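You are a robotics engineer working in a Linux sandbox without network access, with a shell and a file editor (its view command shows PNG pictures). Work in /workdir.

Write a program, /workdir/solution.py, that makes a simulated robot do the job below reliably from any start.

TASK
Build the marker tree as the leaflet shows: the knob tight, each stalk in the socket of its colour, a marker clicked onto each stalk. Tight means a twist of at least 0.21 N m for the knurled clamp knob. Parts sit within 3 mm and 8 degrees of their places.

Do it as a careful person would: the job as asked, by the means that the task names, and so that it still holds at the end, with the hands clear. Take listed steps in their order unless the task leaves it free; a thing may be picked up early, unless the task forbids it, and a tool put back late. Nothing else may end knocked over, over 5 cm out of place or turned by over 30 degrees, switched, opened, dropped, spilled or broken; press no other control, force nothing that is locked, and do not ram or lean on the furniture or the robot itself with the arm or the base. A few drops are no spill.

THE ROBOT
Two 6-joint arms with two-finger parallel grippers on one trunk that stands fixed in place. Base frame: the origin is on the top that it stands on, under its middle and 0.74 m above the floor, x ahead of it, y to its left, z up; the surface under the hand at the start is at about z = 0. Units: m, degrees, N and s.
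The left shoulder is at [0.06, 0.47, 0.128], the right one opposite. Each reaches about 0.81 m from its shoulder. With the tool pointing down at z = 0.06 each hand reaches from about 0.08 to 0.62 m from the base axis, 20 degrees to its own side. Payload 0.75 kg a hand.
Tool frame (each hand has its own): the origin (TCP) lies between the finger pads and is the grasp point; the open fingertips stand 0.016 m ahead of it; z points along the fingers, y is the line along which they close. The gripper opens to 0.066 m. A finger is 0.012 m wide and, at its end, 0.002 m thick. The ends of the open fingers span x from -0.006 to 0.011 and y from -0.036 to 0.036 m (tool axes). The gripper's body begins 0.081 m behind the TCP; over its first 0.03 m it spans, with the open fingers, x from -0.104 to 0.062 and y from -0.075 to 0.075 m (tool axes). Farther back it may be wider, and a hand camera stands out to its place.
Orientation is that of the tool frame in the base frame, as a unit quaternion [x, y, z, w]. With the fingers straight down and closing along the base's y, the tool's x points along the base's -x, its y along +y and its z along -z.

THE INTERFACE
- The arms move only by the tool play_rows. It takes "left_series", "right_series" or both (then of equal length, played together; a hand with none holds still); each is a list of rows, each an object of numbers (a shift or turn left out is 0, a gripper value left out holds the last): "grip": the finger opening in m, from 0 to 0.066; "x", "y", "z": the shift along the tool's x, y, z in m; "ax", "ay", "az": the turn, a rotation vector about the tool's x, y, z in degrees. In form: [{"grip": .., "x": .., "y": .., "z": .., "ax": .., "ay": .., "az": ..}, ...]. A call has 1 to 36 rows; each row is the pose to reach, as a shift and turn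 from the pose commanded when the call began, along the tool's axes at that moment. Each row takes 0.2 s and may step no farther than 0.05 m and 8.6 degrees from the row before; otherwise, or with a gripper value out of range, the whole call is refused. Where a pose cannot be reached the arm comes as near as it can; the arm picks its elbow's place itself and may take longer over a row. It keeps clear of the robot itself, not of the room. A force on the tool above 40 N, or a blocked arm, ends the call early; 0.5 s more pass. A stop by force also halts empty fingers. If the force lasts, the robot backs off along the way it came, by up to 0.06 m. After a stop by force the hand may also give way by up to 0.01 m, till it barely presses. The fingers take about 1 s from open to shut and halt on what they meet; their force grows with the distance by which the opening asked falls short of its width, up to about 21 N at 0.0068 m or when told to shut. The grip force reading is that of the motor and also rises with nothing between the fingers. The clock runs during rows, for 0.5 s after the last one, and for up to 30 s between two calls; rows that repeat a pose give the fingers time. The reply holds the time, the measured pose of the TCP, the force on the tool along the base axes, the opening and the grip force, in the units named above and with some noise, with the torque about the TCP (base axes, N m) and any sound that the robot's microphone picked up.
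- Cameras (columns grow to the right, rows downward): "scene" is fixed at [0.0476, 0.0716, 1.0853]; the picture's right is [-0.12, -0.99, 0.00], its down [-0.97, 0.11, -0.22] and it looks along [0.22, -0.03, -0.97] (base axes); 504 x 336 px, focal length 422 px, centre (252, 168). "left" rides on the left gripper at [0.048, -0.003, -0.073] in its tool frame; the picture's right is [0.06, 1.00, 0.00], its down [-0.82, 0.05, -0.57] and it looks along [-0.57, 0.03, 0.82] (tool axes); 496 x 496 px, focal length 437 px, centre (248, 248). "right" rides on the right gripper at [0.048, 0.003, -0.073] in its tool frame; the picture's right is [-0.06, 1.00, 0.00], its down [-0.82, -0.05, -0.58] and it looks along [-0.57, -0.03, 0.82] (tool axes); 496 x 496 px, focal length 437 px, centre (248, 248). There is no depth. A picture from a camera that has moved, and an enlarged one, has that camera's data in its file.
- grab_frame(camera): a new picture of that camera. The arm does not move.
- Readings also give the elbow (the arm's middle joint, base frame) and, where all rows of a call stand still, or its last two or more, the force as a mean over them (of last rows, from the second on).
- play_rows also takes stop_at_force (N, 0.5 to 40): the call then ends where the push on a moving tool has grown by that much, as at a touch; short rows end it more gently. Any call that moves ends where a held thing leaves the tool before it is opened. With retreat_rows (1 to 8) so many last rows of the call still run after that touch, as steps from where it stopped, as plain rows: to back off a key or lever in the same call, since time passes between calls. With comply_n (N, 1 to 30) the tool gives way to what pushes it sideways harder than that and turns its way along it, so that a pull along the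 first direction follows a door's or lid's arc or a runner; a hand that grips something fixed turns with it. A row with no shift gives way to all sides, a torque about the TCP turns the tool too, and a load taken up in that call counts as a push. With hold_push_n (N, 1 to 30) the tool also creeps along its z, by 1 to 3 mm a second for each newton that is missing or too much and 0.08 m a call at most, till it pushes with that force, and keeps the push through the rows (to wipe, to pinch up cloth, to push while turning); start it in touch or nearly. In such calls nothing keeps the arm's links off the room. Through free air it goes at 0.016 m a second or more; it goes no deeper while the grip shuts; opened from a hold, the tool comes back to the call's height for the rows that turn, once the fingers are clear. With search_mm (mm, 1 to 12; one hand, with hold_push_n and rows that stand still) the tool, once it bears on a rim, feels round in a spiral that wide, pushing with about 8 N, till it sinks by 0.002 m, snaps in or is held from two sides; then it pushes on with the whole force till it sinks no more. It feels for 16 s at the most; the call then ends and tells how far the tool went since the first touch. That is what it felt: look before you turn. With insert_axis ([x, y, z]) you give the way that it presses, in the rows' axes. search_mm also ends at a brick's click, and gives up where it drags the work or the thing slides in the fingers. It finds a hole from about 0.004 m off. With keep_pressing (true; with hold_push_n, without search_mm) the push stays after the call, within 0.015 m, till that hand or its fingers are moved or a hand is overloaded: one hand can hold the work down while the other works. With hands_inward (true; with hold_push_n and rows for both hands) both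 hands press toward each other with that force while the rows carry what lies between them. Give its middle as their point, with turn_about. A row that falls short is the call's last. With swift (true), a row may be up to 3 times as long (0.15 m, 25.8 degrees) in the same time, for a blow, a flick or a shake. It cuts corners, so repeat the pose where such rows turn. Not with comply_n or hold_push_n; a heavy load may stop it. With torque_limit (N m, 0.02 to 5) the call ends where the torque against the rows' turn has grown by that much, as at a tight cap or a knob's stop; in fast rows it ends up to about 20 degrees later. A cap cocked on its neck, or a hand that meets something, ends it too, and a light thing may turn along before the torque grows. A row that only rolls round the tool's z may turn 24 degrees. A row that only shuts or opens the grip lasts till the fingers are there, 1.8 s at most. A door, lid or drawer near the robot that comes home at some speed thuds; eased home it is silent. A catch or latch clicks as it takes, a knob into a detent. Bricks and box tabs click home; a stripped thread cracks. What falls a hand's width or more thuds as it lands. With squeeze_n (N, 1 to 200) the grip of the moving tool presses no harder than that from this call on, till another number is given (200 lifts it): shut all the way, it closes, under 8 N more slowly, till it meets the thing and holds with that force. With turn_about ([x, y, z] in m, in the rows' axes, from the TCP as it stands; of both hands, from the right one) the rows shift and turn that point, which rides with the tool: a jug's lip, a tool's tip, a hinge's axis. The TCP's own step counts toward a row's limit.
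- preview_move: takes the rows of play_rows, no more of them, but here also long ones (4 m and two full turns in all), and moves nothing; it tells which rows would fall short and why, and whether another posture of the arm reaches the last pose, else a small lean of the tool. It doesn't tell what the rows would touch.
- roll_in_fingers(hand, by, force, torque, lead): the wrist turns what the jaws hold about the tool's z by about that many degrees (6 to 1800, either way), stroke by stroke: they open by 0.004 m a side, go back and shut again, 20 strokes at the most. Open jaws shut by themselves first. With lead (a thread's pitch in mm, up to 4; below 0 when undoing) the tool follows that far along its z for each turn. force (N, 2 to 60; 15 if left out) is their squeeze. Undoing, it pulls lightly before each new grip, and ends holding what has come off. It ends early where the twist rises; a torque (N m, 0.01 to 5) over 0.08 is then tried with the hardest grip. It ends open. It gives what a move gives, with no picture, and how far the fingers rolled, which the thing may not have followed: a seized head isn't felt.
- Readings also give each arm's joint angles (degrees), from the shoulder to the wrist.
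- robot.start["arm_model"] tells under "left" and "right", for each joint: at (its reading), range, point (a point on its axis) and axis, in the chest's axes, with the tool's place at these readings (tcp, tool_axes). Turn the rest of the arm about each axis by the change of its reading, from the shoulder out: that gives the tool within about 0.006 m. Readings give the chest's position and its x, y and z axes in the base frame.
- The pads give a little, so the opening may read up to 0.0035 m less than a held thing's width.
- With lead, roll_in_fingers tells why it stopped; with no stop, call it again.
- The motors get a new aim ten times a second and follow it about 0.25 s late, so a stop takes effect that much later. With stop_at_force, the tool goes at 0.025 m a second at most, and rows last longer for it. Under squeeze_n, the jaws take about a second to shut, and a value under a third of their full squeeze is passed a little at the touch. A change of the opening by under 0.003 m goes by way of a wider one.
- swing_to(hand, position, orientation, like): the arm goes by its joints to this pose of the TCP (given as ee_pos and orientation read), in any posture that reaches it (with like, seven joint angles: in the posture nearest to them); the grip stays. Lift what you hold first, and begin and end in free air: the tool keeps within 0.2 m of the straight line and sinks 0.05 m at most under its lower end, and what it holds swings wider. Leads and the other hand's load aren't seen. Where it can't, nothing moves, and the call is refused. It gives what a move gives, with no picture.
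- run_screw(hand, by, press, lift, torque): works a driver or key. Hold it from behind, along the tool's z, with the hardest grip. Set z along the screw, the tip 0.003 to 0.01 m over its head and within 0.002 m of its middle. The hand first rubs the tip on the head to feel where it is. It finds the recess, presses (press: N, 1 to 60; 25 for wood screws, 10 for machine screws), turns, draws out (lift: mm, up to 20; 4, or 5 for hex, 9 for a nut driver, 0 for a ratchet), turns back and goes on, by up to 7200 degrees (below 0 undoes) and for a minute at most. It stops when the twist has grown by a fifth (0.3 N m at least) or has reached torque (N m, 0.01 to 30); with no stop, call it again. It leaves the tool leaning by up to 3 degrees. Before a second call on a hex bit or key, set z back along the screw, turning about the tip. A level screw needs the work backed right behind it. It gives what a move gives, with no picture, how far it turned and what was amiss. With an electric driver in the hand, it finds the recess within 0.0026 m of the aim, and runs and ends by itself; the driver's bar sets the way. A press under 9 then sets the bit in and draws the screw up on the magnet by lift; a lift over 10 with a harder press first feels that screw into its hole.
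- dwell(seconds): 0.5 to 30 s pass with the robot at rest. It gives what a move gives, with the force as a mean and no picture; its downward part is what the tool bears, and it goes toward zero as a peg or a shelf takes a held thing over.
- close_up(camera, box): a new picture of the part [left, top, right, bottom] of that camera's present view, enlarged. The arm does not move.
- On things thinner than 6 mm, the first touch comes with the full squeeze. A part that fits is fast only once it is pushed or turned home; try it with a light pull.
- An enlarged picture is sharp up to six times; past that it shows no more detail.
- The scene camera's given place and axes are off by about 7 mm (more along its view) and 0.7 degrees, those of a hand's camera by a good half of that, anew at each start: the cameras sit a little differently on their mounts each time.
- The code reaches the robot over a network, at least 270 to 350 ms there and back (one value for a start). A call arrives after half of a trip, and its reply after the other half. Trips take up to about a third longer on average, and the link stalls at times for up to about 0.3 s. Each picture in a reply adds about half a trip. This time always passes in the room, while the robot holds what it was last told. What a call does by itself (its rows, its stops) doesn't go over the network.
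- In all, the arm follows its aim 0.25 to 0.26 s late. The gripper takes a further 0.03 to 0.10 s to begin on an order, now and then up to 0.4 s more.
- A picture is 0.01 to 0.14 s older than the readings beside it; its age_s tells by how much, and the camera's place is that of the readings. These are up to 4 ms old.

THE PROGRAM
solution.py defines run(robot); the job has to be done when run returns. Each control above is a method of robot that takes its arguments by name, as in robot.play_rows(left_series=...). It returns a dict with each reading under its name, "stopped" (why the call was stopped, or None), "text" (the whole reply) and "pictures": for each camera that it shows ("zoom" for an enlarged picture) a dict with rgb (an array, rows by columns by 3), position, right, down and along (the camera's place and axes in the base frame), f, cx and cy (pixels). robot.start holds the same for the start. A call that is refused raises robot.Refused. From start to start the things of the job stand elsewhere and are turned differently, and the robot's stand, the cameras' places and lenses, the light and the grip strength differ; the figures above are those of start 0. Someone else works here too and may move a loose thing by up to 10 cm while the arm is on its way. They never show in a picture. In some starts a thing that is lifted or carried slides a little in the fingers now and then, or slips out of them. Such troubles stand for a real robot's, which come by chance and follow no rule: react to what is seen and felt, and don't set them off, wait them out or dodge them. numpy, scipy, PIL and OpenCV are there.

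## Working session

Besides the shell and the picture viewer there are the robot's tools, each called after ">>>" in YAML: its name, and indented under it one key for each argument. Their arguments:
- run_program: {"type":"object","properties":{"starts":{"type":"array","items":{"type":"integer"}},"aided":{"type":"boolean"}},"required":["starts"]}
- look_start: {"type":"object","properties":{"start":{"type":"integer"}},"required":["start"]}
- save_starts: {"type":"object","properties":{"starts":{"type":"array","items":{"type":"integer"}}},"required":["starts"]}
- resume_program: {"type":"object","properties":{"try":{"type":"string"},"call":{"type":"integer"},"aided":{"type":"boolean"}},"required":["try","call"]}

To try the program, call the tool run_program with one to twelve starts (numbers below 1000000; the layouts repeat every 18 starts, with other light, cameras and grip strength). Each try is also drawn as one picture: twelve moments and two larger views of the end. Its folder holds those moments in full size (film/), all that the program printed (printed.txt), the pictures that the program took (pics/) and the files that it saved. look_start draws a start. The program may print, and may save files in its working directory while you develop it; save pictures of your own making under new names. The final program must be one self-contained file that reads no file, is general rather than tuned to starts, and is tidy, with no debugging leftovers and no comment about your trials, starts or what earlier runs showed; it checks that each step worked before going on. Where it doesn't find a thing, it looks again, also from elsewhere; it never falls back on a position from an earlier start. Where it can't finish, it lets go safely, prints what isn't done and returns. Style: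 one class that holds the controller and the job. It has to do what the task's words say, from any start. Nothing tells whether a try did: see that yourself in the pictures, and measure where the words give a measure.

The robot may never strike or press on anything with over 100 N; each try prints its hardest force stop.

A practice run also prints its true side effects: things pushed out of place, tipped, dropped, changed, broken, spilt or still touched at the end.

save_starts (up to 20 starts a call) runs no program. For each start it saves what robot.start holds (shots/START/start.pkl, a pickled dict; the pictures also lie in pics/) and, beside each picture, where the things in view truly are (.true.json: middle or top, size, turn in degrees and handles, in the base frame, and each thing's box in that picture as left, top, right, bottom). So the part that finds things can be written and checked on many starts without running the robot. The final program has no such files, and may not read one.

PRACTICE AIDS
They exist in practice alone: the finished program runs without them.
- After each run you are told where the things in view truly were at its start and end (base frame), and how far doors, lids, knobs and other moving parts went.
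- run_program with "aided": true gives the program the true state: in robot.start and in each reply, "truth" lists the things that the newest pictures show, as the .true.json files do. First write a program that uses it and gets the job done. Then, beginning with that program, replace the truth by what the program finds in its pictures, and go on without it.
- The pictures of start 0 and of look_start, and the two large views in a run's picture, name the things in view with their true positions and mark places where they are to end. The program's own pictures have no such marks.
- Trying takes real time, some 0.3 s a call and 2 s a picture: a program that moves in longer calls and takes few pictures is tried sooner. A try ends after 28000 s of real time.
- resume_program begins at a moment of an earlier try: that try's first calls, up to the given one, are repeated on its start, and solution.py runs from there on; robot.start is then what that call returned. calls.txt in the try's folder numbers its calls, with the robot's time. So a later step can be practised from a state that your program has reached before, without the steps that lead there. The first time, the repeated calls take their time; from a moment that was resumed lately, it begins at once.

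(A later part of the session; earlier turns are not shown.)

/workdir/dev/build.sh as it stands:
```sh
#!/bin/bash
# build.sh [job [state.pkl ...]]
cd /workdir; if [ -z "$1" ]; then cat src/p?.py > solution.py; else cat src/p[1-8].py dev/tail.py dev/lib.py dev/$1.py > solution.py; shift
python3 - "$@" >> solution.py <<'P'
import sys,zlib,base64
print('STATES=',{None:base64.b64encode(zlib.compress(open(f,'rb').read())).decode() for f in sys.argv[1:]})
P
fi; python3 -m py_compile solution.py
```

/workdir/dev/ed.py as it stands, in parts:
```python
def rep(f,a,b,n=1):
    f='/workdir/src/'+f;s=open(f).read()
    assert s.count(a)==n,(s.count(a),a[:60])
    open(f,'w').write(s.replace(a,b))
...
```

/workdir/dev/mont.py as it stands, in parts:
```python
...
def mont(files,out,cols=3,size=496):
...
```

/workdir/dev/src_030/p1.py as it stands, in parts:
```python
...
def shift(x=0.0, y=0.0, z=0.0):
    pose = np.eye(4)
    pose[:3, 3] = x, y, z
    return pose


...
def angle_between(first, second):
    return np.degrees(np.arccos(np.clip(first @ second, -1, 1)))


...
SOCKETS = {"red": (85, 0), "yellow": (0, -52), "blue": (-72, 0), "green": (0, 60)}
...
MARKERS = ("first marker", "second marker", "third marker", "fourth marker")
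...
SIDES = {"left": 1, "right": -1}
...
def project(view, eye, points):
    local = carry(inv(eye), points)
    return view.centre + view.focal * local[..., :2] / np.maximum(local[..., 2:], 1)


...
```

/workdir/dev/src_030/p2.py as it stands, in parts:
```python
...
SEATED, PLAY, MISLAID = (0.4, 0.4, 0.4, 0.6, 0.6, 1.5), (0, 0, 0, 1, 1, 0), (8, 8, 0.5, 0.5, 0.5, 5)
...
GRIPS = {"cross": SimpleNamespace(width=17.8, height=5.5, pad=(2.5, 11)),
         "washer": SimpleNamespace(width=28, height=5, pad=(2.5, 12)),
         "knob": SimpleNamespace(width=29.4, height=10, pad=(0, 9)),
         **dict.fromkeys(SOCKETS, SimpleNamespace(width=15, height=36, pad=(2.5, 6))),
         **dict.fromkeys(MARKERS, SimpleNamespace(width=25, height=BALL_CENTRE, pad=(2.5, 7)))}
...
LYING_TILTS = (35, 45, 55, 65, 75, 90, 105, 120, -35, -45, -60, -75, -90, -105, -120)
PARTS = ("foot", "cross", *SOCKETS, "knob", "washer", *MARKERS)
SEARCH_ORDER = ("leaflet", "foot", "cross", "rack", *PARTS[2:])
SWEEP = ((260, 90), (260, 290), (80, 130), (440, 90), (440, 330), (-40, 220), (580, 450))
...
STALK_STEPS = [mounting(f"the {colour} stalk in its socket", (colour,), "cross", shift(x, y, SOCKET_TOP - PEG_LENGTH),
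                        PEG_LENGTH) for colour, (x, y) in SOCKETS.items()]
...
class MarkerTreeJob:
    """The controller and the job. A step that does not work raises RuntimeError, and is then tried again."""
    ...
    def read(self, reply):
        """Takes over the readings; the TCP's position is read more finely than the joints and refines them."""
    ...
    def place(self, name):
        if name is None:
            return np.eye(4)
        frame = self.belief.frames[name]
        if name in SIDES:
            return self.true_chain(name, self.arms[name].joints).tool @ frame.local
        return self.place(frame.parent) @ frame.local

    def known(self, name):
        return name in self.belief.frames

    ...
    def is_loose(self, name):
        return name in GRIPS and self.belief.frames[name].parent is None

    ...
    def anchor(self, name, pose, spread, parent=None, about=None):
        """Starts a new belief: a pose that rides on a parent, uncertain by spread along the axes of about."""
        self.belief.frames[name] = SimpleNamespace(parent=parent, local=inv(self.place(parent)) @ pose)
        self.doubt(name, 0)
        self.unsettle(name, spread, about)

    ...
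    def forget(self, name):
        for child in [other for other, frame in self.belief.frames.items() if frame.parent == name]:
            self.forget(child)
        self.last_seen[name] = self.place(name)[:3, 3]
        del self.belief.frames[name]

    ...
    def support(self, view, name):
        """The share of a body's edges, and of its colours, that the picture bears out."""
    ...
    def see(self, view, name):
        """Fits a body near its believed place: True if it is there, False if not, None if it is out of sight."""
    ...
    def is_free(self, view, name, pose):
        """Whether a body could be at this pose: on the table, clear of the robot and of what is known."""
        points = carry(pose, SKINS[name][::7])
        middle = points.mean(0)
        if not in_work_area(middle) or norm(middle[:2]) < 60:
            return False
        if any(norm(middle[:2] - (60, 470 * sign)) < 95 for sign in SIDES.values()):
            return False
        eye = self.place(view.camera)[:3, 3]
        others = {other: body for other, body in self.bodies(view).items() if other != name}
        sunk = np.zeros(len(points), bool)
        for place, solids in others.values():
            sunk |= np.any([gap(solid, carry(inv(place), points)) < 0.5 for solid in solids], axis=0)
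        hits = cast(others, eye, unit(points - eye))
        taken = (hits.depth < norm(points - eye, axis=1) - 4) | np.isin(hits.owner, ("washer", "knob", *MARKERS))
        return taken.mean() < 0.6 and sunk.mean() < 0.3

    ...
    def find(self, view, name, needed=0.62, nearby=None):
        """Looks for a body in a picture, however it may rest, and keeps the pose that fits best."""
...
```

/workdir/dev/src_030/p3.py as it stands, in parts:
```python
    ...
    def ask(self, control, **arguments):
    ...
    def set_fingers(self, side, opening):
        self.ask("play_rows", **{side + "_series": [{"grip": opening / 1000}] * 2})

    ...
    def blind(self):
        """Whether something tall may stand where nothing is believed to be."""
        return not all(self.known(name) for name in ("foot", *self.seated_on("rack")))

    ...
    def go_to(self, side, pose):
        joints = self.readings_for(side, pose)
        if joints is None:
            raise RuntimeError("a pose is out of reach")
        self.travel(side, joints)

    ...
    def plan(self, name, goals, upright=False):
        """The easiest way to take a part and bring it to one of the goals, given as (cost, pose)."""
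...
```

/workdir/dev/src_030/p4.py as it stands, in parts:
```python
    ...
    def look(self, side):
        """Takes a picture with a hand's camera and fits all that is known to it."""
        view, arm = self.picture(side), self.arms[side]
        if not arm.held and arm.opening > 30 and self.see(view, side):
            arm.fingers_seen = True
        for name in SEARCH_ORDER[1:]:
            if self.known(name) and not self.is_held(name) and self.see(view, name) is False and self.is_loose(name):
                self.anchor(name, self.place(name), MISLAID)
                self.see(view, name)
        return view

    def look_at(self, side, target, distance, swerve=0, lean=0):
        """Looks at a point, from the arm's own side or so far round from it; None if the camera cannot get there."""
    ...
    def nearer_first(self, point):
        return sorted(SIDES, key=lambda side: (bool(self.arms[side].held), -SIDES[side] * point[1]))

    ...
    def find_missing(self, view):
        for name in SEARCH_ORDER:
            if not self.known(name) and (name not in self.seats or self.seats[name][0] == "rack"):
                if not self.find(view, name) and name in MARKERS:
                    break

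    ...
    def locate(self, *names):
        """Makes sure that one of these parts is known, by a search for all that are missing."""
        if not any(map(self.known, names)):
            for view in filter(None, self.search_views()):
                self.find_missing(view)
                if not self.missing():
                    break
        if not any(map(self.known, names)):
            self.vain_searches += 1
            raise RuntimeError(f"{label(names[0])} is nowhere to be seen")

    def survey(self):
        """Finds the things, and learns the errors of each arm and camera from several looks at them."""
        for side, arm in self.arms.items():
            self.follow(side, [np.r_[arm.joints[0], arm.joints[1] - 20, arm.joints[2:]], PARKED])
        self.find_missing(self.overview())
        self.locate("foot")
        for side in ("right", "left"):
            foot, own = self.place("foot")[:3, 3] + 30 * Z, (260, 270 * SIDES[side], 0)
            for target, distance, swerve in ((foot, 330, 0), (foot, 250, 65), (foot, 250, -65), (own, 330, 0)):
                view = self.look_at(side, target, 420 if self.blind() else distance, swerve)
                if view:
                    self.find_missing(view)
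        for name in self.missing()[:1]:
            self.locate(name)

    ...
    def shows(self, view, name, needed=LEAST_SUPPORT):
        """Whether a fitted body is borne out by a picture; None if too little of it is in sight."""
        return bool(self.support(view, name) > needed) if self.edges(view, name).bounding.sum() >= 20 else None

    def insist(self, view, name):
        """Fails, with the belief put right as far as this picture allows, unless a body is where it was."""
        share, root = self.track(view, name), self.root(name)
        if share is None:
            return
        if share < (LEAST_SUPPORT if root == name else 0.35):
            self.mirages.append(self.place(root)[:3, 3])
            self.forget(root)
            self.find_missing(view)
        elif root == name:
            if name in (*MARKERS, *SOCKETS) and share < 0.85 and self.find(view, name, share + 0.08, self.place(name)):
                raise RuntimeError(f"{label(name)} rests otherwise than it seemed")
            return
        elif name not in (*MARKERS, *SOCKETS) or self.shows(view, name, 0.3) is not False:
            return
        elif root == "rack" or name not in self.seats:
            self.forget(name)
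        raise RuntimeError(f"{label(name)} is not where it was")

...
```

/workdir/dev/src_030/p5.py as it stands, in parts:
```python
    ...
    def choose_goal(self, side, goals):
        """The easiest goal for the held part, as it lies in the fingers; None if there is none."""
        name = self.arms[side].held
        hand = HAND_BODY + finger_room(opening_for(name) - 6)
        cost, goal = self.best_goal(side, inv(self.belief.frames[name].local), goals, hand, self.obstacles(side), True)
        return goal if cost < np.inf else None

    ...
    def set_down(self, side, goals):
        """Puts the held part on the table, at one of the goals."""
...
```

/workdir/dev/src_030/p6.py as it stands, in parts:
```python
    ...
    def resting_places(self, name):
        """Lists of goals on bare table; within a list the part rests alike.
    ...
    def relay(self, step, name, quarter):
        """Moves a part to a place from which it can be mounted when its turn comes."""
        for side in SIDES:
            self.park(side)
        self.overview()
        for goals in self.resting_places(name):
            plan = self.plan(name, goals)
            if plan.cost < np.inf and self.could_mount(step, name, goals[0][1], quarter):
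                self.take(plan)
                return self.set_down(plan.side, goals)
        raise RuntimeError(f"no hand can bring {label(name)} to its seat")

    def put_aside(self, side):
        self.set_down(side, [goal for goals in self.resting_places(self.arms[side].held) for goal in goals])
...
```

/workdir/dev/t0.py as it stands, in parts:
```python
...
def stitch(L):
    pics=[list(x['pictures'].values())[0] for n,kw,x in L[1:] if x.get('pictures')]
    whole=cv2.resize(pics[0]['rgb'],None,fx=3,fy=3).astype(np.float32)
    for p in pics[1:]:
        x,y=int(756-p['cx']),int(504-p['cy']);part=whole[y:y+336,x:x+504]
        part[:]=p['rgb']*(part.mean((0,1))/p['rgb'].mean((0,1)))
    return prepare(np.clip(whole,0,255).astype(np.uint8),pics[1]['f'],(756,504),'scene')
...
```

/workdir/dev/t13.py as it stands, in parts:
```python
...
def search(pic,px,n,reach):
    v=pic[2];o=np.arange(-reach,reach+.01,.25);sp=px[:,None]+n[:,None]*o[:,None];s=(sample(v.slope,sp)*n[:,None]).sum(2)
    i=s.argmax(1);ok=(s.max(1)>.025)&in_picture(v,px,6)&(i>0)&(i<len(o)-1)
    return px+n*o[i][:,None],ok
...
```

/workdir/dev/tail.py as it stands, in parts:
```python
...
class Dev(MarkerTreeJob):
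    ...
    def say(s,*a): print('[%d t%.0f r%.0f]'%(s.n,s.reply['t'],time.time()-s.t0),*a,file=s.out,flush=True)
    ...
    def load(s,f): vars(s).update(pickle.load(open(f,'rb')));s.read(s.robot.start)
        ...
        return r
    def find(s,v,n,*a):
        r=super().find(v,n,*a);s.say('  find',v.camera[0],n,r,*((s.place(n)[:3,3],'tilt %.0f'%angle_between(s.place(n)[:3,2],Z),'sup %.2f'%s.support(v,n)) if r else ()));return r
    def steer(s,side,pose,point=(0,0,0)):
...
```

```bash
cd /workdir && awk '/^\[9[3-9] |^\[10[0-7] /' runs/031_start212/dev.txt | cut -c1-150 | tail -22; grep -h "GRASP" runs/031_*/dev.txt | python3 -c "
import sys,re,numpy as np
a=np.array([[float(x) for x in re.search(r'open \S+ \[([^\]]*)\]',l)[1].replace('-',' -').split()] for l in sys.stdin]);print(len(a),np.percentile(abs(a[:,:3]),[50,90,97,100],axis=0))"
```

```text
[93 t269 r710] PLAN washer right 4.1 tilt 0 [ 369.6 -221.5   -1.8]
[94 t275 r715] move r 1 q [ 42.4   8.5 101.3  -3.1  67.8   1.9] err [-0.22 -0.29  0.39 -0.09 -0.26 -0.06] [ 0.4 -2.1  0. ]
[96 t276 r718]   see r washer True sup 0.91 chi 8 [-0.9 -1.7 -0.7  0.5  0.6  0. ] [ 369.1 -221.7   -1.5]
[97 t279 r720] move r 1 q [ 41.4  14.4 107.8  -2.2  55.5   0.7] err [-0.06  0.31 -0.21 -0.05  0.08  0.22] [ 0.8 -0.1 -1.2]
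[98 t279 r721]   see r washer True sup 0.87 chi 3 [ 0.7  0.3 -0.8 -0.1 -0.1 -0. ] [ 369.4 -221.4   -2. ]
[99 t281 r723] move r 3 q [ 41.4  17.3 109.1  -2.5  51.2   0.9] err [-0.1   0.   -0.28  0.23  0.43 -0.14] [0.3 0.1 1.1]
[100 t281 r725]   see r washer True sup 0.65 chi 1 [ 0.1  0.   0.2 -0.1  0.2 -0. ] [ 369.4 -221.5   -2. ]
[100 t281 r726]   see r washer True sup 0.64 chi 0 [ 0.1  0.   0.2 -0.1  0.1 -0. ] [ 369.5 -221.4   -1.9]
[101 t284 r728] steer [ 0.2  0.2 -5.8 -0.1 -0.1  0.1] -> [-0.1 -0.2 -1.9 -0.1 -0.1  0.1]
[102 t284 r729] steer [-0.1 -0.2 -1.9 -0.1 -0.1  0.1] -> [-0.2 -0.2 -1.9 -0.1 -0.   0.1]
[103 t286 r730] steer [-0.2 -0.2 -1.9 -0.1 -0.   0.1] -> [-0.1 -0.2 -1.9 -0.2  0.   0.1]
[104 t287 r731] GRASP open 26.4 [  0.9 -10.8   1.6   0.7   0.2   0.8]
[105 t290 r735] move r 6 q [ 42.6  14.8 107.4  -1.6  55.5   0.8] err [-0.1   0.14 -0.25  0.18  0.07 -0.36] [0.9 0.6 0.2]
[106 t290 r736]   see r washer True sup 0.64 chi 4 [-0.2 -0.1  2.  -2.3  2.1  0. ] [ 362.4 -213.3   28.2]
[106 t290 r737]   see r washer True sup 0.64 chi 0 [-0.3 -0.2  2.2 -2.6  2.6  0. ] [ 362.2 -213.4   28.4]
[106 t290 r737]   see r washer True sup 0.64 chi 0 [-0.1 -0.1  0.2 -0.4  0.4  0. ] [ 362.2 -213.4   28.4]
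[106 t290 r737]   see r washer True sup 0.63 chi 31 [ -1.8  -1.9   0.6 -20.   19.4   0.4] [ 362.7 -212.9   27.6]
[106 t290 r738]   see r washer True sup 0.55 chi 1 [-0.9 -0.9  0.8 -2.2  2.2  0.1] [ 362.9 -212.7   28.4]
[106 t290 r738]   see r washer True sup 0.53 chi 4 [-0.7 -0.7  1.3 -7.3  6.9  0.1] [ 364.2 -211.3   29.3]
[106 t290 r739]   see r washer True sup 0.72 chi 2 [-0.6 -0.7 -0.4 -4.   5.5  0.2] [ 362.9 -212.8   27.5]
[106 t290 r740]   see r washer True sup 0.65 chi 3 [-0.6 -0.6  0.4 -6.   5.8  0.1] [ 362.3 -213.3   28.4]
[107 t297 r747] move r 3 q [67.5 23.1 77.  -1.8 85.4  5.7] err [-0.11  0.46 -0.56  0.02  0.47 -0.48] [ 1.1  0.5 -0.7]
151 [[ 0.5   0.4   0.6 ]
 [ 1.4   1.4   1.6 ]
 [ 2.    2.45  2.15]
 [ 3.3  10.8   9.2 ]]
```

```bash
cd /workdir && export OMP_NUM_THREADS=1 OPENBLAS_NUM_THREADS=1 PYTHONPATH=$PYTHONPATH:/workdir/dev; python3 - <<'E'
from ed import rep,between
rep('p4.py','''                self.anchor(name, self.place(name), MISLAID)
                self.see(view, name)
''','''                self.anchor(name, self.place(name), MISLAID)
                if not self.see(view, name):
                    self.find(view, name, nearby=self.place(name))
''')
rep('p4.py','''            self.vain_searches += 1
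''','''            self.vain_searches += 1
            self.mirages.clear()
''')
rep('p4.py','''    def survey(self):
''','''    def dismiss(self, name):
        """Gives up a belief, and is wary of finding the like at the same place."""
        self.mirages.append(self.place(name)[:3, 3])
        self.forget(name)

    def verify(self, name):
        """Takes a closer look at a loose part, and searches for it anew unless it shows there."""
        spot = self.place(name)[:3, 3]
        view = self.look_at(self.nearer_first(spot)[0], spot, 250, 0, 20)
        if not view or self.shows(view, name) is False:
            self.dismiss(name)
            self.locate(name)

    def survey(self):
''')
rep('p4.py','''        self.locate("foot")
        for side in ("right", "left"):
''','''        self.locate("foot")
        seen = set()
        for side in ("right", "left"):
''')
rep('p4.py','''                view = self.look_at(side, target, 420 if self.blind() else distance, swerve)
                if view:
                    self.find_missing(view)
''','''                if view := self.look_at(side, target, 420 if self.blind() else distance, swerve):
                    self.find_missing(view)
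                    seen.update(name for name in GRIPS if self.known(name) and self.shows(view, name))
        for name in GRIPS:
            if name not in seen and self.known(name) and self.is_loose(name):
                self.verify(name)
''')
rep('p4.py','''            self.mirages.append(self.place(root)[:3, 3])
            self.forget(root)
''','''            self.dismiss(root)
''')
rep('p6.py','''                return self.set_down(plan.side, goals)
''','''                return self.set_down(plan.side, goals)
        if self.is_loose(name):
            self.verify(name)
''')
rep('p2.py','''        eye = self.place(view.camera)[:3, 3]
        others =''','''        pixels, eye = project(view, self.place(view.camera), points), self.place(view.camera)[:3, 3]
        if name in SMALL_PARTS and (np.clip(pixels, 0, view.size) != pixels).any():
            return False
        others =''')
rep('p2.py','''np.isin(hits.owner, ("washer", "knob", *MARKERS))''','''np.isin(hits.owner, SMALL_PARTS)''')
rep('p2.py','''PARTS = ("foot", "cross", *SOCKETS, "knob", "washer", *MARKERS)
''','''SMALL_PARTS = ("knob", "washer", *MARKERS)
PARTS = ("foot", "cross", *SOCKETS, *SMALL_PARTS)
''')
rep('p2.py','''"""Whether a body could be at this pose: on the table, clear of the robot and of what is known."""''',
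'''"""Whether a body could be seen at this pose: on the table, clear of the robot and of what is known."""''')
E
sed -n 260,400p src/p1.py | grep -n -A8 "def project\|def prepare"; cat dev/t0.py | head -40
```

```text
78:def prepare(rgb, focal, centre, camera):
79-    """A picture with its colours relative to the table, and their gradients."""
80-    smooth = cv2.GaussianBlur(rgb.astype(np.float32), (0, 0), 0.8)
81-    pixels = smooth[::3, ::3].reshape(-1, 3)
82-    light = pixels.mean(1)
83-    white = np.median(pixels[light >= 0.62 * np.percentile(light, 98)], axis=0) + 1
84-    tone = tones(smooth / white)
85-    slope = np.dstack([cv2.Sobel(tone, cv2.CV_32F, dx, 1 - dx, scale=1 / 8) for dx in (1, 0)])
86-    strength = norm(slope, axis=2, keepdims=True)
--
116:def project(view, eye, points):
117-    local = carry(inv(eye), points)
118-    return view.centre + view.focal * local[..., :2] / np.maximum(local[..., 2:], 1)
119-
120-
121-def sight_lines(view, eye, pixels):
122-    return unit(np.c_[(pixels - view.centre) / view.focal, np.ones(len(pixels))]) @ eye[:3, :3].T
123-
124-
import sys,time,pickle,glob,json
sys.path.insert(0,'/workdir/dev')
exec(''.join(open(f).read() for f in sorted(glob.glob('/workdir/src/p?.py'))))
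np.set_printoptions(precision=1,suppress=True,linewidth=170)
def overlay(j,view,names=None,k=1):
    im=cv2.resize(view.rgb,None,fx=k,fy=k,interpolation=cv2.INTER_CUBIC).copy()
    for name in names or j.bodies(view):
        e=j.edges(view,name)
        if not len(e.pixels): continue
        m,f=find_edges(view,e,e.pixels,2.5)
        for a,ok,b in zip(e.pixels,f&(abs(m)<1.2),e.bounding):
            cv2.circle(im,(int((a[0]*k-.5)*16),int((a[1]*k-.5)*16)),11,(0,255,0) if ok else (255,0,255) if b else (0,160,255),-1,cv2.LINE_AA,4)
    return im
def truth(s):
    T={}
    for f in glob.glob(f'/workdir/shots/{s%18}/pics/*.true.json'):
        for t in json.load(open(f))['things']: T[(t['name'],tuple(t['centre']))]=t
    return list(T.values())
def stitch(L):
    pics=[list(x['pictures'].values())[0] for n,kw,x in L[1:] if x.get('pictures')]
    whole=cv2.resize(pics[0]['rgb'],None,fx=3,fy=3).astype(np.float32)
    for p in pics[1:]:
        x,y=int(756-p['cx']),int(504-p['cy']);part=whole[y:y+336,x:x+504]
        part[:]=p['rgb']*(part.mean((0,1))/p['rgb'].mean((0,1)))
    return prepare(np.clip(whole,0,255).astype(np.uint8),pics[1]['f'],(756,504),'scene')
def at(run,n):
    d=glob.glob(f'/workdir/runs/{run}')[0];L=pickle.load(open(d+'/log.pkl','rb'))
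    j=MarkerTreeJob.__new__(MarkerTreeJob);vars(j).update(pickle.load(open(d+'/s%03d.pkl'%n,'rb')))
    c=L[n][1]['camera'];p=L[n][2]['pictures'][c];j.log=L
    return j,prepare(p['rgb'],p['f'],(p['cx'],p['cy']),camera_frame(c))
```

```bash
cd /workdir && export OMP_NUM_THREADS=1 OPENBLAS_NUM_THREADS=1 PYTHONPATH=$PYTHONPATH:/workdir/dev; cat > dev/t25.py <<'E'
exec(open('/workdir/dev/t0.py').read())
for run in sys.argv[1:]:
    L=pickle.load(open(f'/workdir/runs/{run}/log.pkl','rb'));i=[k for k,x in enumerate(L) if x[0]=='grab_frame' and x[1]['camera']=='scene'][0]
    j=MarkerTreeJob(SimpleNamespace(start=L[0][2]));v=stitch(L[i-1:i+10]);t=time.time();j.find_missing(v)
    print(run,'%.0fs'%(time.time()-t),[(n[:3],j.place(n)[:3,3].round().tolist(),int(angle_between(j.place(n)[:3,2],Z)),round(j.support(v,n),2)) for n in MARKERS if j.known(n)])
E
(python3 dev/t25.py 031_start214 & python3 dev/t25.py 031_start219; wait)
cat > dev/jdrop2.py <<'E'
def job(d):
    rng=np.random.default_rng(int(d.robot.start['pictures']['scene']['rgb'].sum())%100000)
    order=rng.permutation(4)
    low={STALK_STEPS[i].parts[0] for i in order[:2]}|{MARKERS[rng.integers(4)]}
    fetch=Dev.fetch
    def f(s,step):
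        fetch(s,step)
        side=next(filter(s.holds,SIDES));name=s.arms[side].held
        if name in low:
            low.discard(name)
            goal=s.choose_goal(side,[g for gs in s.resting_places(name) for g in gs])
            s.go_to(side,shift(z=rng.uniform(110,150) if name in SOCKETS else 60)@goal@inv(s.belief.frames[name].local))
            s.say('FORCED drop',name,s.place(name)[:3,3]);s.set_fingers(side,s.arms[side].opening+12);s.ask('dwell',seconds=2);s.set_fingers(side,0);raise RuntimeError('forced drop')
    Dev.fetch=f
    d.run()
E
dev/build.sh jdrop2
```

```text
031_start219 19s [('fir', [470.0, -330.0, 0.0], 0, np.float64(0.85)), ('sec', [284.0, -323.0, 0.0], 0, np.float64(0.74)), ('thi', [358.0, -308.0, 0.0], 0, np.float64(0.72)), ('fou', [310.0, -180.0, 7.0], 73, np.float64(0.68))]
031_start214 20s [('fir', [140.0, -138.0, 6.0], 0, np.float64(0.9)), ('sec', [374.0, -179.0, -0.0], 0, np.float64(0.84)), ('thi', [137.0, 47.0, -0.0], 0, np.float64(0.78)), ('fou', [67.0, 74.0, 0.0], 0, np.float64(0.62))]
```

>>> run_program:
  starts: [26,27,31,34,35,39]
  aided: true

```text
start 26: the program ran to its end; ended at 1125 s after 494 calls; force stops 0; side effects: none; picture: runs/032_start26/film.png
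truly, at the start (base frame, m): marker foot middle [0.183, -0.059, 0.038], turned 48.0 degrees; marker cross middle [0.177, 0.216, 0.011], turned -125.0 degrees; thick washer middle [0.419, 0.182, 0.005], turned 97.0 degrees; marker stalk middle [0.322, -0.353, 0.04], turned -87.0 degrees; marker stalk middle [0.317, -0.249, 0.07], turned -87.0 degrees; marker stalk middle [0.325, -0.405, 0.06], turned -87.0 degrees; marker stalk middle [0.32, -0.301, 0.05], turned -87.0 degrees; knurled clamp knob middle [0.416, -0.143, 0.008], turned 173.0 degrees; reflecting marker middle [0.463, -0.252, 0.016], turned 73.0 degrees; reflecting marker middle [0.13, -0.314, 0.016], turned 130.0 degrees; reflecting marker middle [0.319, -0.146, 0.016], turned 149.0 degrees; reflecting marker middle [0.199, -0.28, 0.016], turned -161.0 degrees; marker rack middle [0.289, -0.329, 0.01], turned -87.0 degrees; tape measure middle [0.625, -0.575, 0.033], turned -70.0 degrees; pencil middle [0.645, 0.375, 0.004], turned -78.0 degrees; leaflet middle [0.608, -0.093, 0.133], turned -86.0 degrees
truly, at the end (base frame, m): marker foot middle [0.182, -0.062, 0.038], turned 49.0 degrees; marker cross middle [0.189, -0.063, 0.061], turned -41.0 degrees; marker stalk middle [0.246, -0.117, 0.089], turned 31.0 degrees; marker stalk middle [0.221, -0.016, 0.119], turned -86.0 degrees; marker stalk middle [0.127, -0.014, 0.109], turned 28.0 degrees; marker stalk middle [0.148, -0.101, 0.099], turned 49.0 degrees; knurled clamp knob middle [0.182, -0.062, 0.077], turned 97.0 degrees; reflecting marker middle [0.246, -0.117, 0.133], turned 136.0 degrees; reflecting marker middle [0.148, -0.101, 0.153], turned 118.0 degrees; reflecting marker middle [0.127, -0.014, 0.173], turned 123.0 degrees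; reflecting marker middle [0.221, -0.016, 0.193], turned -113.0 degrees; marker rack middle [0.289, -0.329, 0.01], turned -87.0 degrees
Trouble with the washer on the stud: a call was refused: row 2 steps farther than a row can; nothing moved.
Trouble with the knob on the stud: the knob is not where it was.
The knob holds a twist of 0.37 N m.
Trouble with the red stalk in its socket: forced drop.
Trouble with the blue stalk in its socket: forced drop.
Trouble with a marker on the blue stalk: forced drop.
The marker tree is built.

start 27: the program ran to its end; ended at 1607 s after 747 calls; force stops 0; side effects: none; picture: runs/032_start27/film.png
truly, at the start (base frame, m): marker foot middle [0.298, 0.161, 0.038], turned 106.0 degrees; marker cross middle [0.184, 0.333, 0.011], turned -2.0 degrees; thick washer middle [0.167, 0.163, 0.005], turned -87.0 degrees; marker stalk middle [0.227, -0.146, 0.04], turned -75.0 degrees; marker stalk middle [0.2, -0.046, 0.07], turned -75.0 degrees; marker stalk middle [0.24, -0.197, 0.06], turned -75.0 degrees; marker stalk middle [0.214, -0.096, 0.05], turned -75.0 degrees; knurled clamp knob middle [0.304, -0.17, 0.008], turned -78.0 degrees; reflecting marker middle [0.295, 0.057, 0.016], turned -88.0 degrees; reflecting marker middle [0.452, -0.243, 0.016], turned -42.0 degrees; reflecting marker middle [0.267, -0.275, 0.016], turned 66.0 degrees; reflecting marker middle [0.22, -0.269, 0.016], turned -90.0 degrees; leaflet middle [0.518, 0.072, 0.133], turned -91.0 degrees; marker rack middle [0.189, -0.129, 0.01], turned -75.0 degrees; tape measure middle [0.575, -0.425, 0.033], turned -70.0 degrees
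truly, at the end (base frame, m): marker foot middle [0.295, 0.165, 0.038], turned 101.0 degrees; marker cross middle [0.289, 0.16, 0.061], turned -169.0 degrees; thick washer middle [0.295, 0.165, 0.064], turned -112.0 degrees; marker stalk middle [0.211, 0.149, 0.089], turned -1.0 degrees; marker stalk middle [0.307, 0.106, 0.119], turned -47.0 degrees; marker stalk middle [0.366, 0.179, 0.109], turned -112.0 degrees; marker stalk middle [0.285, 0.216, 0.099], turned 174.0 degrees; knurled clamp knob middle [0.295, 0.165, 0.077], turned -77.0 degrees; reflecting marker middle [0.307, 0.106, 0.193], turned -167.0 degrees; reflecting marker middle [0.285, 0.216, 0.153], turned -2.0 degrees; reflecting marker middle [0.211, 0.149, 0.133], turned -179.0 degrees; reflecting marker middle [0.366, 0.179, 0.173], turned -5.0 degrees; plate rest middle [0.285, -0.91, 0.007], turned -90.0 degrees; tape measure middle [0.575, -0.425, 0.033], turned -70.0 degrees; masking tape middle [0.585, -0.68, 0.013], turned -90.0 degrees
The knob holds a twist of 0.31 N m.
Trouble with the red stalk in its socket: forced drop.
Trouble with the blue stalk in its socket: forced drop.
Trouble with the blue stalk in its socket: the blue stalk is held up on its way down.
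Trouble with the blue stalk in its socket: the blue stalk is held up on its way down.
Trouble with the blue stalk in its socket: the blue stalk is held up on its way down.
Trouble with the blue stalk in its socket: the blue stalk has to be taken anew.
Trouble with the blue stalk in its socket: the blue stalk is not where it was.
Trouble with a marker on the yellow stalk: forced drop.
The marker tree is built.

start 31: the program ran to its end; ended at 96 s after 31 calls; force stops 0; side effects: none; picture: runs/032_start31/film.png
truly, at the start (base frame, m): marker foot middle [0.199, 0.024, 0.038], turned 9.0 degrees; marker cross middle [0.248, 0.407, 0.011], turned -105.0 degrees; thick washer middle [0.329, 0.25, 0.005], turned 51.0 degrees; marker stalk middle [0.185, -0.12, 0.07], turned -91.0 degrees; marker stalk middle [0.184, -0.276, 0.06], turned -91.0 degrees; marker stalk middle [0.185, -0.172, 0.05], turned -91.0 degrees; knurled clamp knob middle [0.309, 0.027, 0.008], turned 166.0 degrees; reflecting marker middle [0.302, -0.159, 0.016], turned -165.0 degrees; reflecting marker middle [0.4, -0.174, 0.016], turned 39.0 degrees; reflecting marker middle [0.22, -0.377, 0.016], turned -174.0 degrees; reflecting marker middle [0.353, -0.173, 0.016], turned -92.0 degrees; pencil middle [0.595, 0.525, 0.004], turned -78.0 degrees; marker rack middle [0.152, -0.198, 0.01], turned -91.0 degrees; tape measure middle [0.575, -0.425, 0.033], turned -70.0 degrees; leaflet middle [0.541, 0.022, 0.133], turned -92.0 degrees
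truly, at the end (base frame, m): marker foot middle [0.199, 0.024, 0.038], turned 9.0 degrees; marker cross middle [0.248, 0.407, 0.011], turned -105.0 degrees; thick washer middle [0.329, 0.25, 0.005], turned 51.0 degrees; marker stalk middle [0.185, -0.12, 0.07], turned -91.0 degrees; marker stalk middle [0.184, -0.276, 0.06], turned -91.0 degrees; marker stalk middle [0.185, -0.172, 0.05], turned -91.0 degrees; knurled clamp knob middle [0.309, 0.027, 0.008], turned 166.0 degrees; reflecting marker middle [0.302, -0.159, 0.016], turned -165.0 degrees; reflecting marker middle [0.4, -0.174, 0.016], turned 39.0 degrees; reflecting marker middle [0.22, -0.377, 0.016], turned -174.0 degrees; reflecting marker middle [0.353, -0.173, 0.016], turned -92.0 degrees; front plate middle [0.285, -0.91, 0.019], turned -90.0 degrees; plate rest middle [0.285, -0.91, 0.007], turned -90.0 degrees; tape measure middle [0.575, -0.425, 0.033], turned -70.0 degrees; masking tape middle [0.585, -0.68, 0.013], turned -90.0 degrees
Traceback (most recent call last):
  File "solution.py", line 2054, in run
    try: job(d)
         ~~~^^^
  File "solution.py", line 2072, in job
    d.run()
    ~~~~~^^
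  File "solution.py", line 1953, in run
    self.survey()
    ~~~~~~~~~~~^^
  File "solution.py", line 1382, in survey
    if view := self.look_at(side, target, 420 if self.blind() else distance, swerve):
               ~~~~~~~~~~~~^^^^^^^^^^^^^^^^^^^^^^^^^^^^^^^^^^^^^^^^^^^^^^^^^^^^^^^^^
  File "solution.py", line 1321, in look_at
    return self.look(side)
           ~~~~~~~~~^^^^^^
  File "solution.py", line 1308, in look
    self.find(view, name, nearby=self.place(name))
    ~~~~~~~~~^^^^^^^^^^^^^^^^^^^^^^^^^^^^^^^^^^^^^
TypeError: Dev.find() got an unexpected keyword argument 'nearby'

start 34: the program ran to its end; ended at 525 s after 207 calls; force stops 0; side effects: none; picture: runs/032_start34/film.png
truly, at the start (base frame, m): marker foot middle [0.304, 0.08, 0.038], turned 75.0 degrees; marker cross middle [0.203, 0.304, 0.011], turned 93.0 degrees; thick washer middle [0.387, -0.138, 0.005], turned -32.0 degrees; marker stalk middle [0.212, -0.196, 0.04], turned -90.0 degrees; marker stalk middle [0.212, -0.092, 0.07], turned -90.0 degrees; marker stalk middle [0.212, -0.248, 0.06], turned -90.0 degrees; marker stalk middle [0.212, -0.144, 0.05], turned -90.0 degrees; knurled clamp knob middle [0.289, -0.064, 0.008], turned 55.0 degrees; reflecting marker middle [0.142, 0.04, 0.016], turned 179.0 degrees; reflecting marker middle [0.375, -0.189, 0.016], turned 33.0 degrees; reflecting marker middle [0.072, 0.067, 0.016], turned 55.0 degrees; reflecting marker middle [0.143, -0.145, 0.022], turned -48.0 degrees; leaflet middle [0.53, 0.183, 0.133], turned -87.0 degrees; marker rack middle [0.18, -0.17, 0.01], turned -90.0 degrees; tape measure middle [0.575, -0.425, 0.033], turned -70.0 degrees
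truly, at the end (base frame, m): marker foot middle [0.302, 0.083, 0.038], turned 73.0 degrees; marker cross middle [0.305, 0.075, 0.061], turned -105.0 degrees; thick washer middle [0.302, 0.083, 0.064], turned -21.0 degrees; marker stalk middle [0.125, 0.006, 0.008], turned -98.0 degrees; marker stalk middle [0.212, -0.092, 0.07], turned -90.0 degrees; marker stalk middle [0.212, -0.248, 0.06], turned -90.0 degrees; marker stalk middle [0.212, -0.144, 0.05], turned -90.0 degrees; knurled clamp knob middle [0.302, 0.083, 0.077], turned 18.0 degrees; reflecting marker middle [0.142, 0.04, 0.016], turned 179.0 degrees; reflecting marker middle [0.375, -0.189, 0.016], turned 33.0 degrees; reflecting marker middle [0.072, 0.067, 0.016], turned 55.0 degrees; reflecting marker middle [0.143, -0.145, 0.022], turned -48.0 degrees; marker rack middle [0.18, -0.17, 0.01], turned -90.0 degrees; pencil middle [0.595, 0.525, 0.004], turned -78.0 degrees
The knob holds a twist of 0.34 N m.
Trouble with the red stalk in its socket: forced drop.
Traceback (most recent call last):
  File "solution.py", line 2054, in run
    try: job(d)
         ~~~^^^
  File "solution.py", line 2072, in job
    d.run()
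    ~~~~~^^
  File "solution.py", line 1957, in run
    self.build()
    ~~~~~~~~~~^^
  File "solution.py", line 1931, in build
    self.mount(step)
    ~~~~~~~~~~^^^^^^
  File "solution.py", line 2025, in mount
    try: super().mount(step)
         ~~~~~~~~~~~~~^^^^^^
  File "solution.py", line 1854, in mount
    self.fetch(step)
    ~~~~~~~~~~^^^^^^
  File "solution.py", line 2064, in f
    fetch(s,step)
    ~~~~~^^^^^^^^
  File "solution.py", line 1840, in fetch
    self.locate(*self.spare(step))
    ~~~~~~~~~~~^^^^^^^^^^^^^^^^^^^
  File "solution.py", line 1350, in locate
    for view in filter(None, self.search_views()):
                ~~~~~~^^^^^^^^^^^^^^^^^^^^^^^^^^^
  File "solution.py", line 1339, in search_views
    yield self.look_at(self.nearer_first(spot)[0], (*spot[:2], 10), 320, swerve, 20)
          ~~~~~~~~~~~~^^^^^^^^^^^^^^^^^^^^^^^^^^^^^^^^^^^^^^^^^^^^^^^^^^^^^^^^^^^^^^
  File "solution.py", line 1321, in look_at
    return self.look(side)
           ~~~~~~~~~^^^^^^
  File "solution.py", line 1308, in look
    self.find(view, name, nearby=self.place(name))
    ~~~~~~~~~^^^^^^^^^^^^^^^^^^^^^^^^^^^^^^^^^^^^^
TypeError: Dev.find() got an unexpected keyword argument 'nearby'

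start 35: the program ran to its end; ended at 58 s after 22 calls; force stops 0; side effects: none; picture: runs/032_start35/film.png
truly, at the start (base frame, m): marker foot middle [0.316, -0.074, 0.038], turned 11.0 degrees; marker cross middle [0.122, 0.164, 0.011], turned 36.0 degrees; thick washer middle [0.455, -0.139, 0.005], turned -28.0 degrees; marker stalk middle [0.328, -0.308, 0.04], turned -91.0 degrees; marker stalk middle [0.331, -0.204, 0.07], turned -91.0 degrees; marker stalk middle [0.327, -0.36, 0.06], turned -91.0 degrees; marker stalk middle [0.329, -0.256, 0.05], turned -91.0 degrees; knurled clamp knob middle [0.443, 0.006, 0.008], turned -148.0 degrees; reflecting marker middle [0.457, -0.256, 0.016], turned 142.0 degrees; reflecting marker middle [0.404, -0.356, 0.016], turned 69.0 degrees; reflecting marker middle [0.194, -0.198, 0.016], turned -115.0 degrees; reflecting marker middle [0.129, -0.004, 0.016], turned 54.0 degrees; marker rack middle [0.296, -0.281, 0.01], turned -91.0 degrees; pencil middle [0.645, 0.425, 0.004], turned -78.0 degrees; tape measure middle [0.625, -0.525, 0.033], turned -70.0 degrees
truly, at the end (base frame, m): marker foot middle [0.316, -0.074, 0.038], turned 11.0 degrees; marker cross middle [0.122, 0.164, 0.011], turned 36.0 degrees; thick washer middle [0.455, -0.139, 0.005], turned -28.0 degrees; marker stalk middle [0.328, -0.308, 0.04], turned -91.0 degrees; marker stalk middle [0.331, -0.204, 0.07], turned -91.0 degrees; marker stalk middle [0.327, -0.36, 0.06], turned -91.0 degrees; marker stalk middle [0.329, -0.256, 0.05], turned -91.0 degrees; knurled clamp knob middle [0.443, 0.006, 0.008], turned -148.0 degrees; reflecting marker middle [0.457, -0.256, 0.016], turned 142.0 degrees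; reflecting marker middle [0.404, -0.356, 0.016], turned 69.0 degrees; reflecting marker middle [0.194, -0.198, 0.016], turned -115.0 degrees; reflecting marker middle [0.129, -0.004, 0.016], turned 54.0 degrees; marker rack middle [0.296, -0.281, 0.01], turned -91.0 degrees
Traceback (most recent call last):
  File "solution.py", line 2054, in run
    try: job(d)
         ~~~^^^
  File "solution.py", line 2072, in job
    d.run()
    ~~~~~^^
  File "solution.py", line 1953, in run
    self.survey()
    ~~~~~~~~~~~^^
  File "solution.py", line 1382, in survey
    if view := self.look_at(side, target, 420 if self.blind() else distance, swerve):
               ~~~~~~~~~~~~^^^^^^^^^^^^^^^^^^^^^^^^^^^^^^^^^^^^^^^^^^^^^^^^^^^^^^^^^
  File "solution.py", line 1321, in look_at
    return self.look(side)
           ~~~~~~~~~^^^^^^
  File "solution.py", line 1308, in look
    self.find(view, name, nearby=self.place(name))
    ~~~~~~~~~^^^^^^^^^^^^^^^^^^^^^^^^^^^^^^^^^^^^^
TypeError: Dev.find() got an unexpected keyword argument 'nearby'

start 39: the program ran to its end; ended at 1242 s after 520 calls; force stops 0; side effects: none; picture: runs/032_start39/film.png
truly, at the start (base frame, m): marker foot middle [0.192, -0.022, 0.038], turned -141.0 degrees; marker cross middle [0.381, 0.212, 0.011], turned 177.0 degrees; thick washer middle [0.388, -0.215, 0.005], turned 114.0 degrees; marker stalk middle [0.21, -0.32, 0.04], turned -83.0 degrees; marker stalk middle [0.197, -0.217, 0.07], turned -83.0 degrees; marker stalk middle [0.216, -0.372, 0.06], turned -83.0 degrees; marker stalk middle [0.203, -0.269, 0.05], turned -83.0 degrees; knurled clamp knob middle [0.344, -0.024, 0.008], turned 82.0 degrees; reflecting marker middle [0.292, -0.184, 0.016], turned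 146.0 degrees; reflecting marker middle [0.468, -0.338, 0.016], turned 40.0 degrees; reflecting marker middle [0.282, -0.329, 0.016], turned 139.0 degrees; reflecting marker middle [0.355, -0.315, 0.016], turned 118.0 degrees; marker rack middle [0.174, -0.299, 0.01], turned -83.0 degrees; pencil middle [0.645, 0.425, 0.004], turned -78.0 degrees; tape measure middle [0.625, -0.525, 0.033], turned -70.0 degrees
truly, at the end (base frame, m): marker foot middle [0.191, -0.025, 0.038], turned -143.0 degrees; marker cross middle [0.188, -0.032, 0.061], turned -144.0 degrees; marker stalk middle [0.122, -0.075, 0.089], turned -69.0 degrees; marker stalk middle [0.226, -0.073, 0.119], turned -169.0 degrees; marker stalk middle [0.25, 0.017, 0.109], turned -25.0 degrees; marker stalk middle [0.161, -0.1, 0.008], turned -82.0 degrees; knurled clamp knob middle [0.191, -0.025, 0.077], turned 36.0 degrees; reflecting marker middle [0.292, -0.184, 0.016], turned 146.0 degrees; reflecting marker middle [0.468, -0.338, 0.016], turned 40.0 degrees; reflecting marker middle [0.282, -0.329, 0.016], turned 139.0 degrees; reflecting marker middle [0.355, -0.315, 0.016], turned 118.0 degrees; marker rack middle [0.175, -0.3, 0.01], turned -83.0 degrees
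The knob holds a twist of 0.36 N m.
Trouble with the yellow stalk in its socket: forced drop.
Trouble with the yellow stalk in its socket: no hand can bring the yellow stalk to its seat.
Trouble with the green stalk in its socket: forced drop.
Trouble with the yellow stalk in its socket: no hand can bring the yellow stalk to its seat.
Trouble with the yellow stalk in its socket: no hand can bring the yellow stalk to its seat.
Trouble with the yellow stalk in its socket: no hand can bring the yellow stalk to its seat.
Trouble with the yellow stalk in its socket: no hand can bring the yellow stalk to its seat.
Trouble with the yellow stalk in its socket: no hand can bring the yellow stalk to its seat.
Trouble with the yellow stalk in its socket: no hand can bring the yellow stalk to its seat.
Trouble with the yellow stalk in its socket: no hand can bring the yellow stalk to its seat.
Trouble with the yellow stalk in its socket: no hand can bring the yellow stalk to its seat.
Trouble with the yellow stalk in its socket: no hand can bring the yellow stalk to its seat.
Trouble with the yellow stalk in its socket: no hand can bring the yellow stalk to its seat.
Trouble with the yellow stalk in its socket: no hand can bring the yellow stalk to its seat.
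Trouble with the yellow stalk in its socket: no hand can bring the yellow stalk to its seat.
Not done: the yellow stalk in its socket; a marker on the red stalk; a marker on the yellow stalk; a marker on the blue stalk; a marker on the green stalk.
```

```bash
cd /workdir && export OMP_NUM_THREADS=1 OPENBLAS_NUM_THREADS=1 PYTHONPATH=$PYTHONPATH:/workdir/dev; sed -i 's/def find(s,v,n,\*a):/def find(s,v,n,*a,**k):/; s/r=super().find(v,n,\*a);/r=super().find(v,n,*a,**k);/' dev/tail.py; grep -B10 -A3 "FAIL a call" runs/032_start26/dev.txt | cut -c1-170; echo; awk '/FORCED drop blue/{f=1} /SEAT blue/{f=0} f' runs/032_start27/dev.txt | grep -E "PLAN|FAIL|GRASP|LINED|LOWERED|find.*True" | cut -c1-130; echo; grep -E "FORCED|find . yellow True|see . yellow" runs/032_start39/dev.txt | tail -8 | cut -c1-130; ls runs/032_start39/o*.jpg | tail -3
```

```text
[83 t220 r283]   see l washer True sup 0.62 chi 0 [-0.   0.   0.  -0.1 -0.1  0. ] [180.  -54.7  82.1]
[83 t220 r283]   see l washer True sup 0.63 chi 0 [-0.1  0.2  0.2 -0.7 -0.8  0. ] [180.  -54.5  82.3]
[83 t220 r284]   see l washer True sup 0.64 chi 0 [-0.1  0.2  0.2 -0.7 -0.7  0. ] [180.  -54.5  82.3]
[83 t220 r284]   see l washer True sup 0.60 chi 1 [-0.9  0.9 -0.7  4.1  3.8  0.1] [180.  -54.7  82. ]
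[83 t220 r285]   see l washer False sup 0.46 chi 0 [ 0.  0.  0.  0. -0.  0.] [179.8 -50.6  80.8]
[83 t220 r285]   see l washer True sup 0.65 chi 2 [ 0.4 -0.4  1.2 -5.3 -5.4  0. ] [180.  -54.1  82.6]
[83 t220 r285]   see l washer True sup 0.57 chi 0 [ 0.5 -0.4  2.7 -9.2 -9.1  0.3] [180.  -53.4  83.5]
[83 t220 r285]   see l washer True sup 0.72 chi 2 [-2.9  3.4 -0.   1.7  1.6  0.1] [180.3 -53.8  83.1]
[83 t220 r286]   see l cross True sup 0.86 chi 2 [ 0.1  0.2  0.1  0.  -0.1 -0. ] [180.  -54.8  50.7]
[83 t220 r286]   see l foot True sup 0.83 chi 0 [ 0.  0. -0.  0. -0.  0.] [180.1 -54.3   0.6]
[83 t220 r289] FAIL a call was refused: row 2 steps farther than a row can; nothing moved
[85 t227 r293] move l 4 q [ 74.5  30.1  63.8   5.8  76.8 -13.7] err [-0.02  0.02 -0.24  0.02  0.38  0.24] [-0.1  0.4  1. ]
[86 t227 r294]   see l washer True sup 0.51 chi 0 [ 0.   0.  -0.  -0.  -0.1  0. ] [179.8 -53.9 123.9]
[86 t227 r294]   see l washer True sup 0.80 chi 2 [-1.3  1.2  3.1  4.9  3.7 -0.1] [179.6 -51.1 126.2]

[361 t802 r1000] FAIL forced drop
[366 t812 r1016]   find l blue True [131.7  25.7   5.7] tilt 94 sup 0.78
[377 t825 r1036] PLAN blue right 21.2 tilt 120 [131.7  25.7   5.7]
[387 t855 r1061] GRASP open 13.7 [ 0.6  0.7  0.5 -0.2  0.6 -0.3]
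[397 t875 r1084] LINED True [-0.4  0.6  4.5  0.4  0.4  0.1] open 13.7 lead 3.7
[400 t880 r1088] LOWERED [-1.4  2.   2.2  0.9  0.4 -0.2] open 13.6 [-2.7, -6.6, 10.6]
[403 t884 r1094] PLAN blue left 11.6 tilt 90 [286.3 -19.7   7.4]
[414 t913 r1119] GRASP open 13.7 [-0.3  0.5 -0.1 -0.1  0.2 -0.2]
[427 t949 r1179] LINED False [ 1.6 -1.3 22.8 -1.  -0.7  0.7] open 13.7 lead 13.8
[427 t949 r1179] FAIL the blue stalk is held up on its way down
[439 t982 r1240] LINED False [ 1.4 -0.7 22.8 -0.9 -0.6 -0.4] open 13.7 lead 12.0
[439 t982 r1240] FAIL the blue stalk is held up on its way down
[451 t1024 r1336] LINED False [ 1.1 -0.5 22.8 -0.7  0.1  0.1] open 13.7 lead 11.6
[451 t1024 r1336] FAIL the blue stalk is held up on its way down
[461 t1047 r1378] LINED True [ 0.2 -0.1  5.4  0.3  0.2  0.1] open 13.7 lead 1.7
[464 t1052 r1383] LOWERED [ 2.4 -2.1  1.8 -0.1 -0.2  0.2] open 13.7 [-3.7, 3.0, 24.7]
[467 t1056 r1389] FAIL the blue stalk has to be taken anew
[469 t1060 r1395] PLAN green left 5.4 tilt 25 [202.8 -47.4   6.5]
[478 t1079 r1419] GRASP open 13.7 [ 1.5  1.6  0.2 -0.4  0.1  0.8]
[487 t1092 r1445] LINED True [-0.6 -0.3 19.7 -0.2  0.1 -0.2] open 13.6 lead 0.8
[494 t1102 r1473] LOWERED [ 2.3 -3.7 -0.3 -1.3 -0.7 -0.5] open 13.6 [-1.7, 1.8, 14.4]
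[498 t1108 r1489] PLAN blue left 7.8 tilt 55 [280.7 291.7   7.6]
[503 t1121 r1506] FAIL the blue stalk is not where it was
[508 t1132 r1522]   find l blue True [191.5 270.6   7.6] tilt 90 sup 0.73
[508 t1132 r1523] PLAN blue left 7.7 tilt 55 [191.5 270.6   7.6]
[518 t1156 r1552] GRASP open 13.7 [-1.   0.2 -0.1  0.2  0.1 -0. ]
[529 t1185 r1609] LINED True [-0.6  0.7 16.6  0.3  0.  -0.3] open 13.7 lead 1.6
[535 t1193 r1631] LOWERED [ 0.4  0.  -0.3 -0.1 -0.3 -0.4] open 13.7 [-2.8, 4.4, 11.9]

[414 t939 r1176]   see r yellow True sup 0.62 chi 1 [ 0.  -0.  -0.1 -0.2 -0.1 -0. ] [206.7 -96.9  19. ]
[429 t980 r1231]   see r yellow True sup 0.59 chi 0 [ 0.1 -0.   0.  -0.1 -0.1 -0. ] [206.6 -96.9  18.9]
[444 t1021 r1293]   see r yellow True sup 0.56 chi 1 [ 0.1 -0.1 -0.  -0.2 -0.1 -0. ] [206.6 -96.8  18.9]
[459 t1064 r1366]   see r yellow True sup 0.57 chi 0 [ 0.  -0.   0.  -0.1 -0.1 -0. ] [206.6 -96.7  18.9]
[474 t1104 r1431]   see r yellow True sup 0.57 chi 0 [ 0.1 -0.1  0.  -0.1 -0.1 -0. ] [206.6 -96.7  18.8]
[489 t1143 r1498]   see r yellow True sup 0.61 chi 0 [ 0. -0. -0. -0.  0. -0.] [206.6 -96.7  18.8]
[504 t1186 r1573]   see r yellow True sup 0.60 chi 0 [ 0. -0.  0. -0. -0. -0.] [206.6 -96.7  18.7]
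[519 t1235 r1653]   see r yellow True sup 0.56 chi 0 [ 0.1 -0.   0.  -0.  -0.1 -0. ] [206.6 -96.6  18.7]
runs/032_start39/o504.jpg
runs/032_start39/o517.jpg
runs/032_start39/o519.jpg
```

```bash
cd /workdir && export OMP_NUM_THREADS=1 OPENBLAS_NUM_THREADS=1 PYTHONPATH=$PYTHONPATH:/workdir/dev; grep -E "FORCED|find . yellow True" runs/032_start39/dev.txt | cut -c1-130; python3 - <<'E'
from mont import mont
mont(['runs/032_start39/o519.jpg','runs/032_start27/o%03d.jpg'%[int(f[-7:-4]) for f in sorted(__import__('glob').glob('runs/032_start27/o4[0-2]*.jpg'))][-2]],'v/m.png',2,700)
E
awk '/^\[4(1[4-9]|2[0-7]) /' runs/032_start27/dev.txt | grep -E "move|steer" | cut -c1-150; awk '/^\[8[0-3] /' runs/032_start26/dev.txt | grep -E "move|steer" | cut -c1-150
```

```text
[227 t512 r662] FORCED drop yellow [ 240.6 -140.4  133.9]
[235 t527 r684]   find r yellow True [ 208.8 -100.    19.3] tilt 104 sup 0.68
[296 t659 r836] FORCED drop green [441.8  -1.6 143.5]
[415 t916 r1123] move l 6 q [60.8 46.7 52.7 -1.4 83.6 61.5] err [ 0.06 -0.16  0.37  0.08 -0.51  0.04] [-0.5 -0.8 -0.5]
[418 t928 r1137] move l 3 q [  13.6   20.8  122.6   96.9   86.9 -144.4] err [-0.11 -0.22  0.39  0.72 -0.32 -0.1 ] [1.6 0.7 0.6]
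[420 t932 r1142] move l 3 q [  13.6   24.9  122.9   97.4   87.5 -148.8] err [-0.09 -0.25  0.11  0.78 -0.3  -0.12] [2.8 0.4 1.8]
[422 t935 r1147] steer [-2.6 -0.4 -8.   0.1  0.  -0.9] -> [ 0.   0.3 -1.   0.9 -0.2 -0. ]
[423 t936 r1148] steer [ 0.1  0.3 -4.6  0.9 -0.2 -0. ] -> [-0.9  0.5 -2.7  1.   0.3 -0.1]
[425 t946 r1174] steer [-0.7  0.4 -3.6  0.9  0.3 -0.1] -> [-1.6  1.2 -3.2  0.9  0.6 -0. ]
[426 t948 r1177] steer [-1.6  1.2 -3.4  0.9  0.6 -0. ] -> [-1.7  1.2 -3.5  1.2  0.3 -0.6]
[427 t949 r1179] steer [-1.7  1.2 -3.5  1.2  0.3 -0.6] -> [-1.7  1.3 -3.5  1.   0.7 -0.7]
[81 t219 r281] steer [-1.8 -0.1 -8.   0.5 -0.3 -0.1] -> [-0.9 -0.  -1.   0.1 -0.  -0.2]
[82 t220 r282] steer [-0.9 -0.  -4.1  0.1 -0.  -0.2] -> [-0.3 -0.1 -1.2  0.  -0.1 -0.2]
[83 t220 r289] FAIL a call was refused: row 2 steps farther than a row can; nothing moved
```

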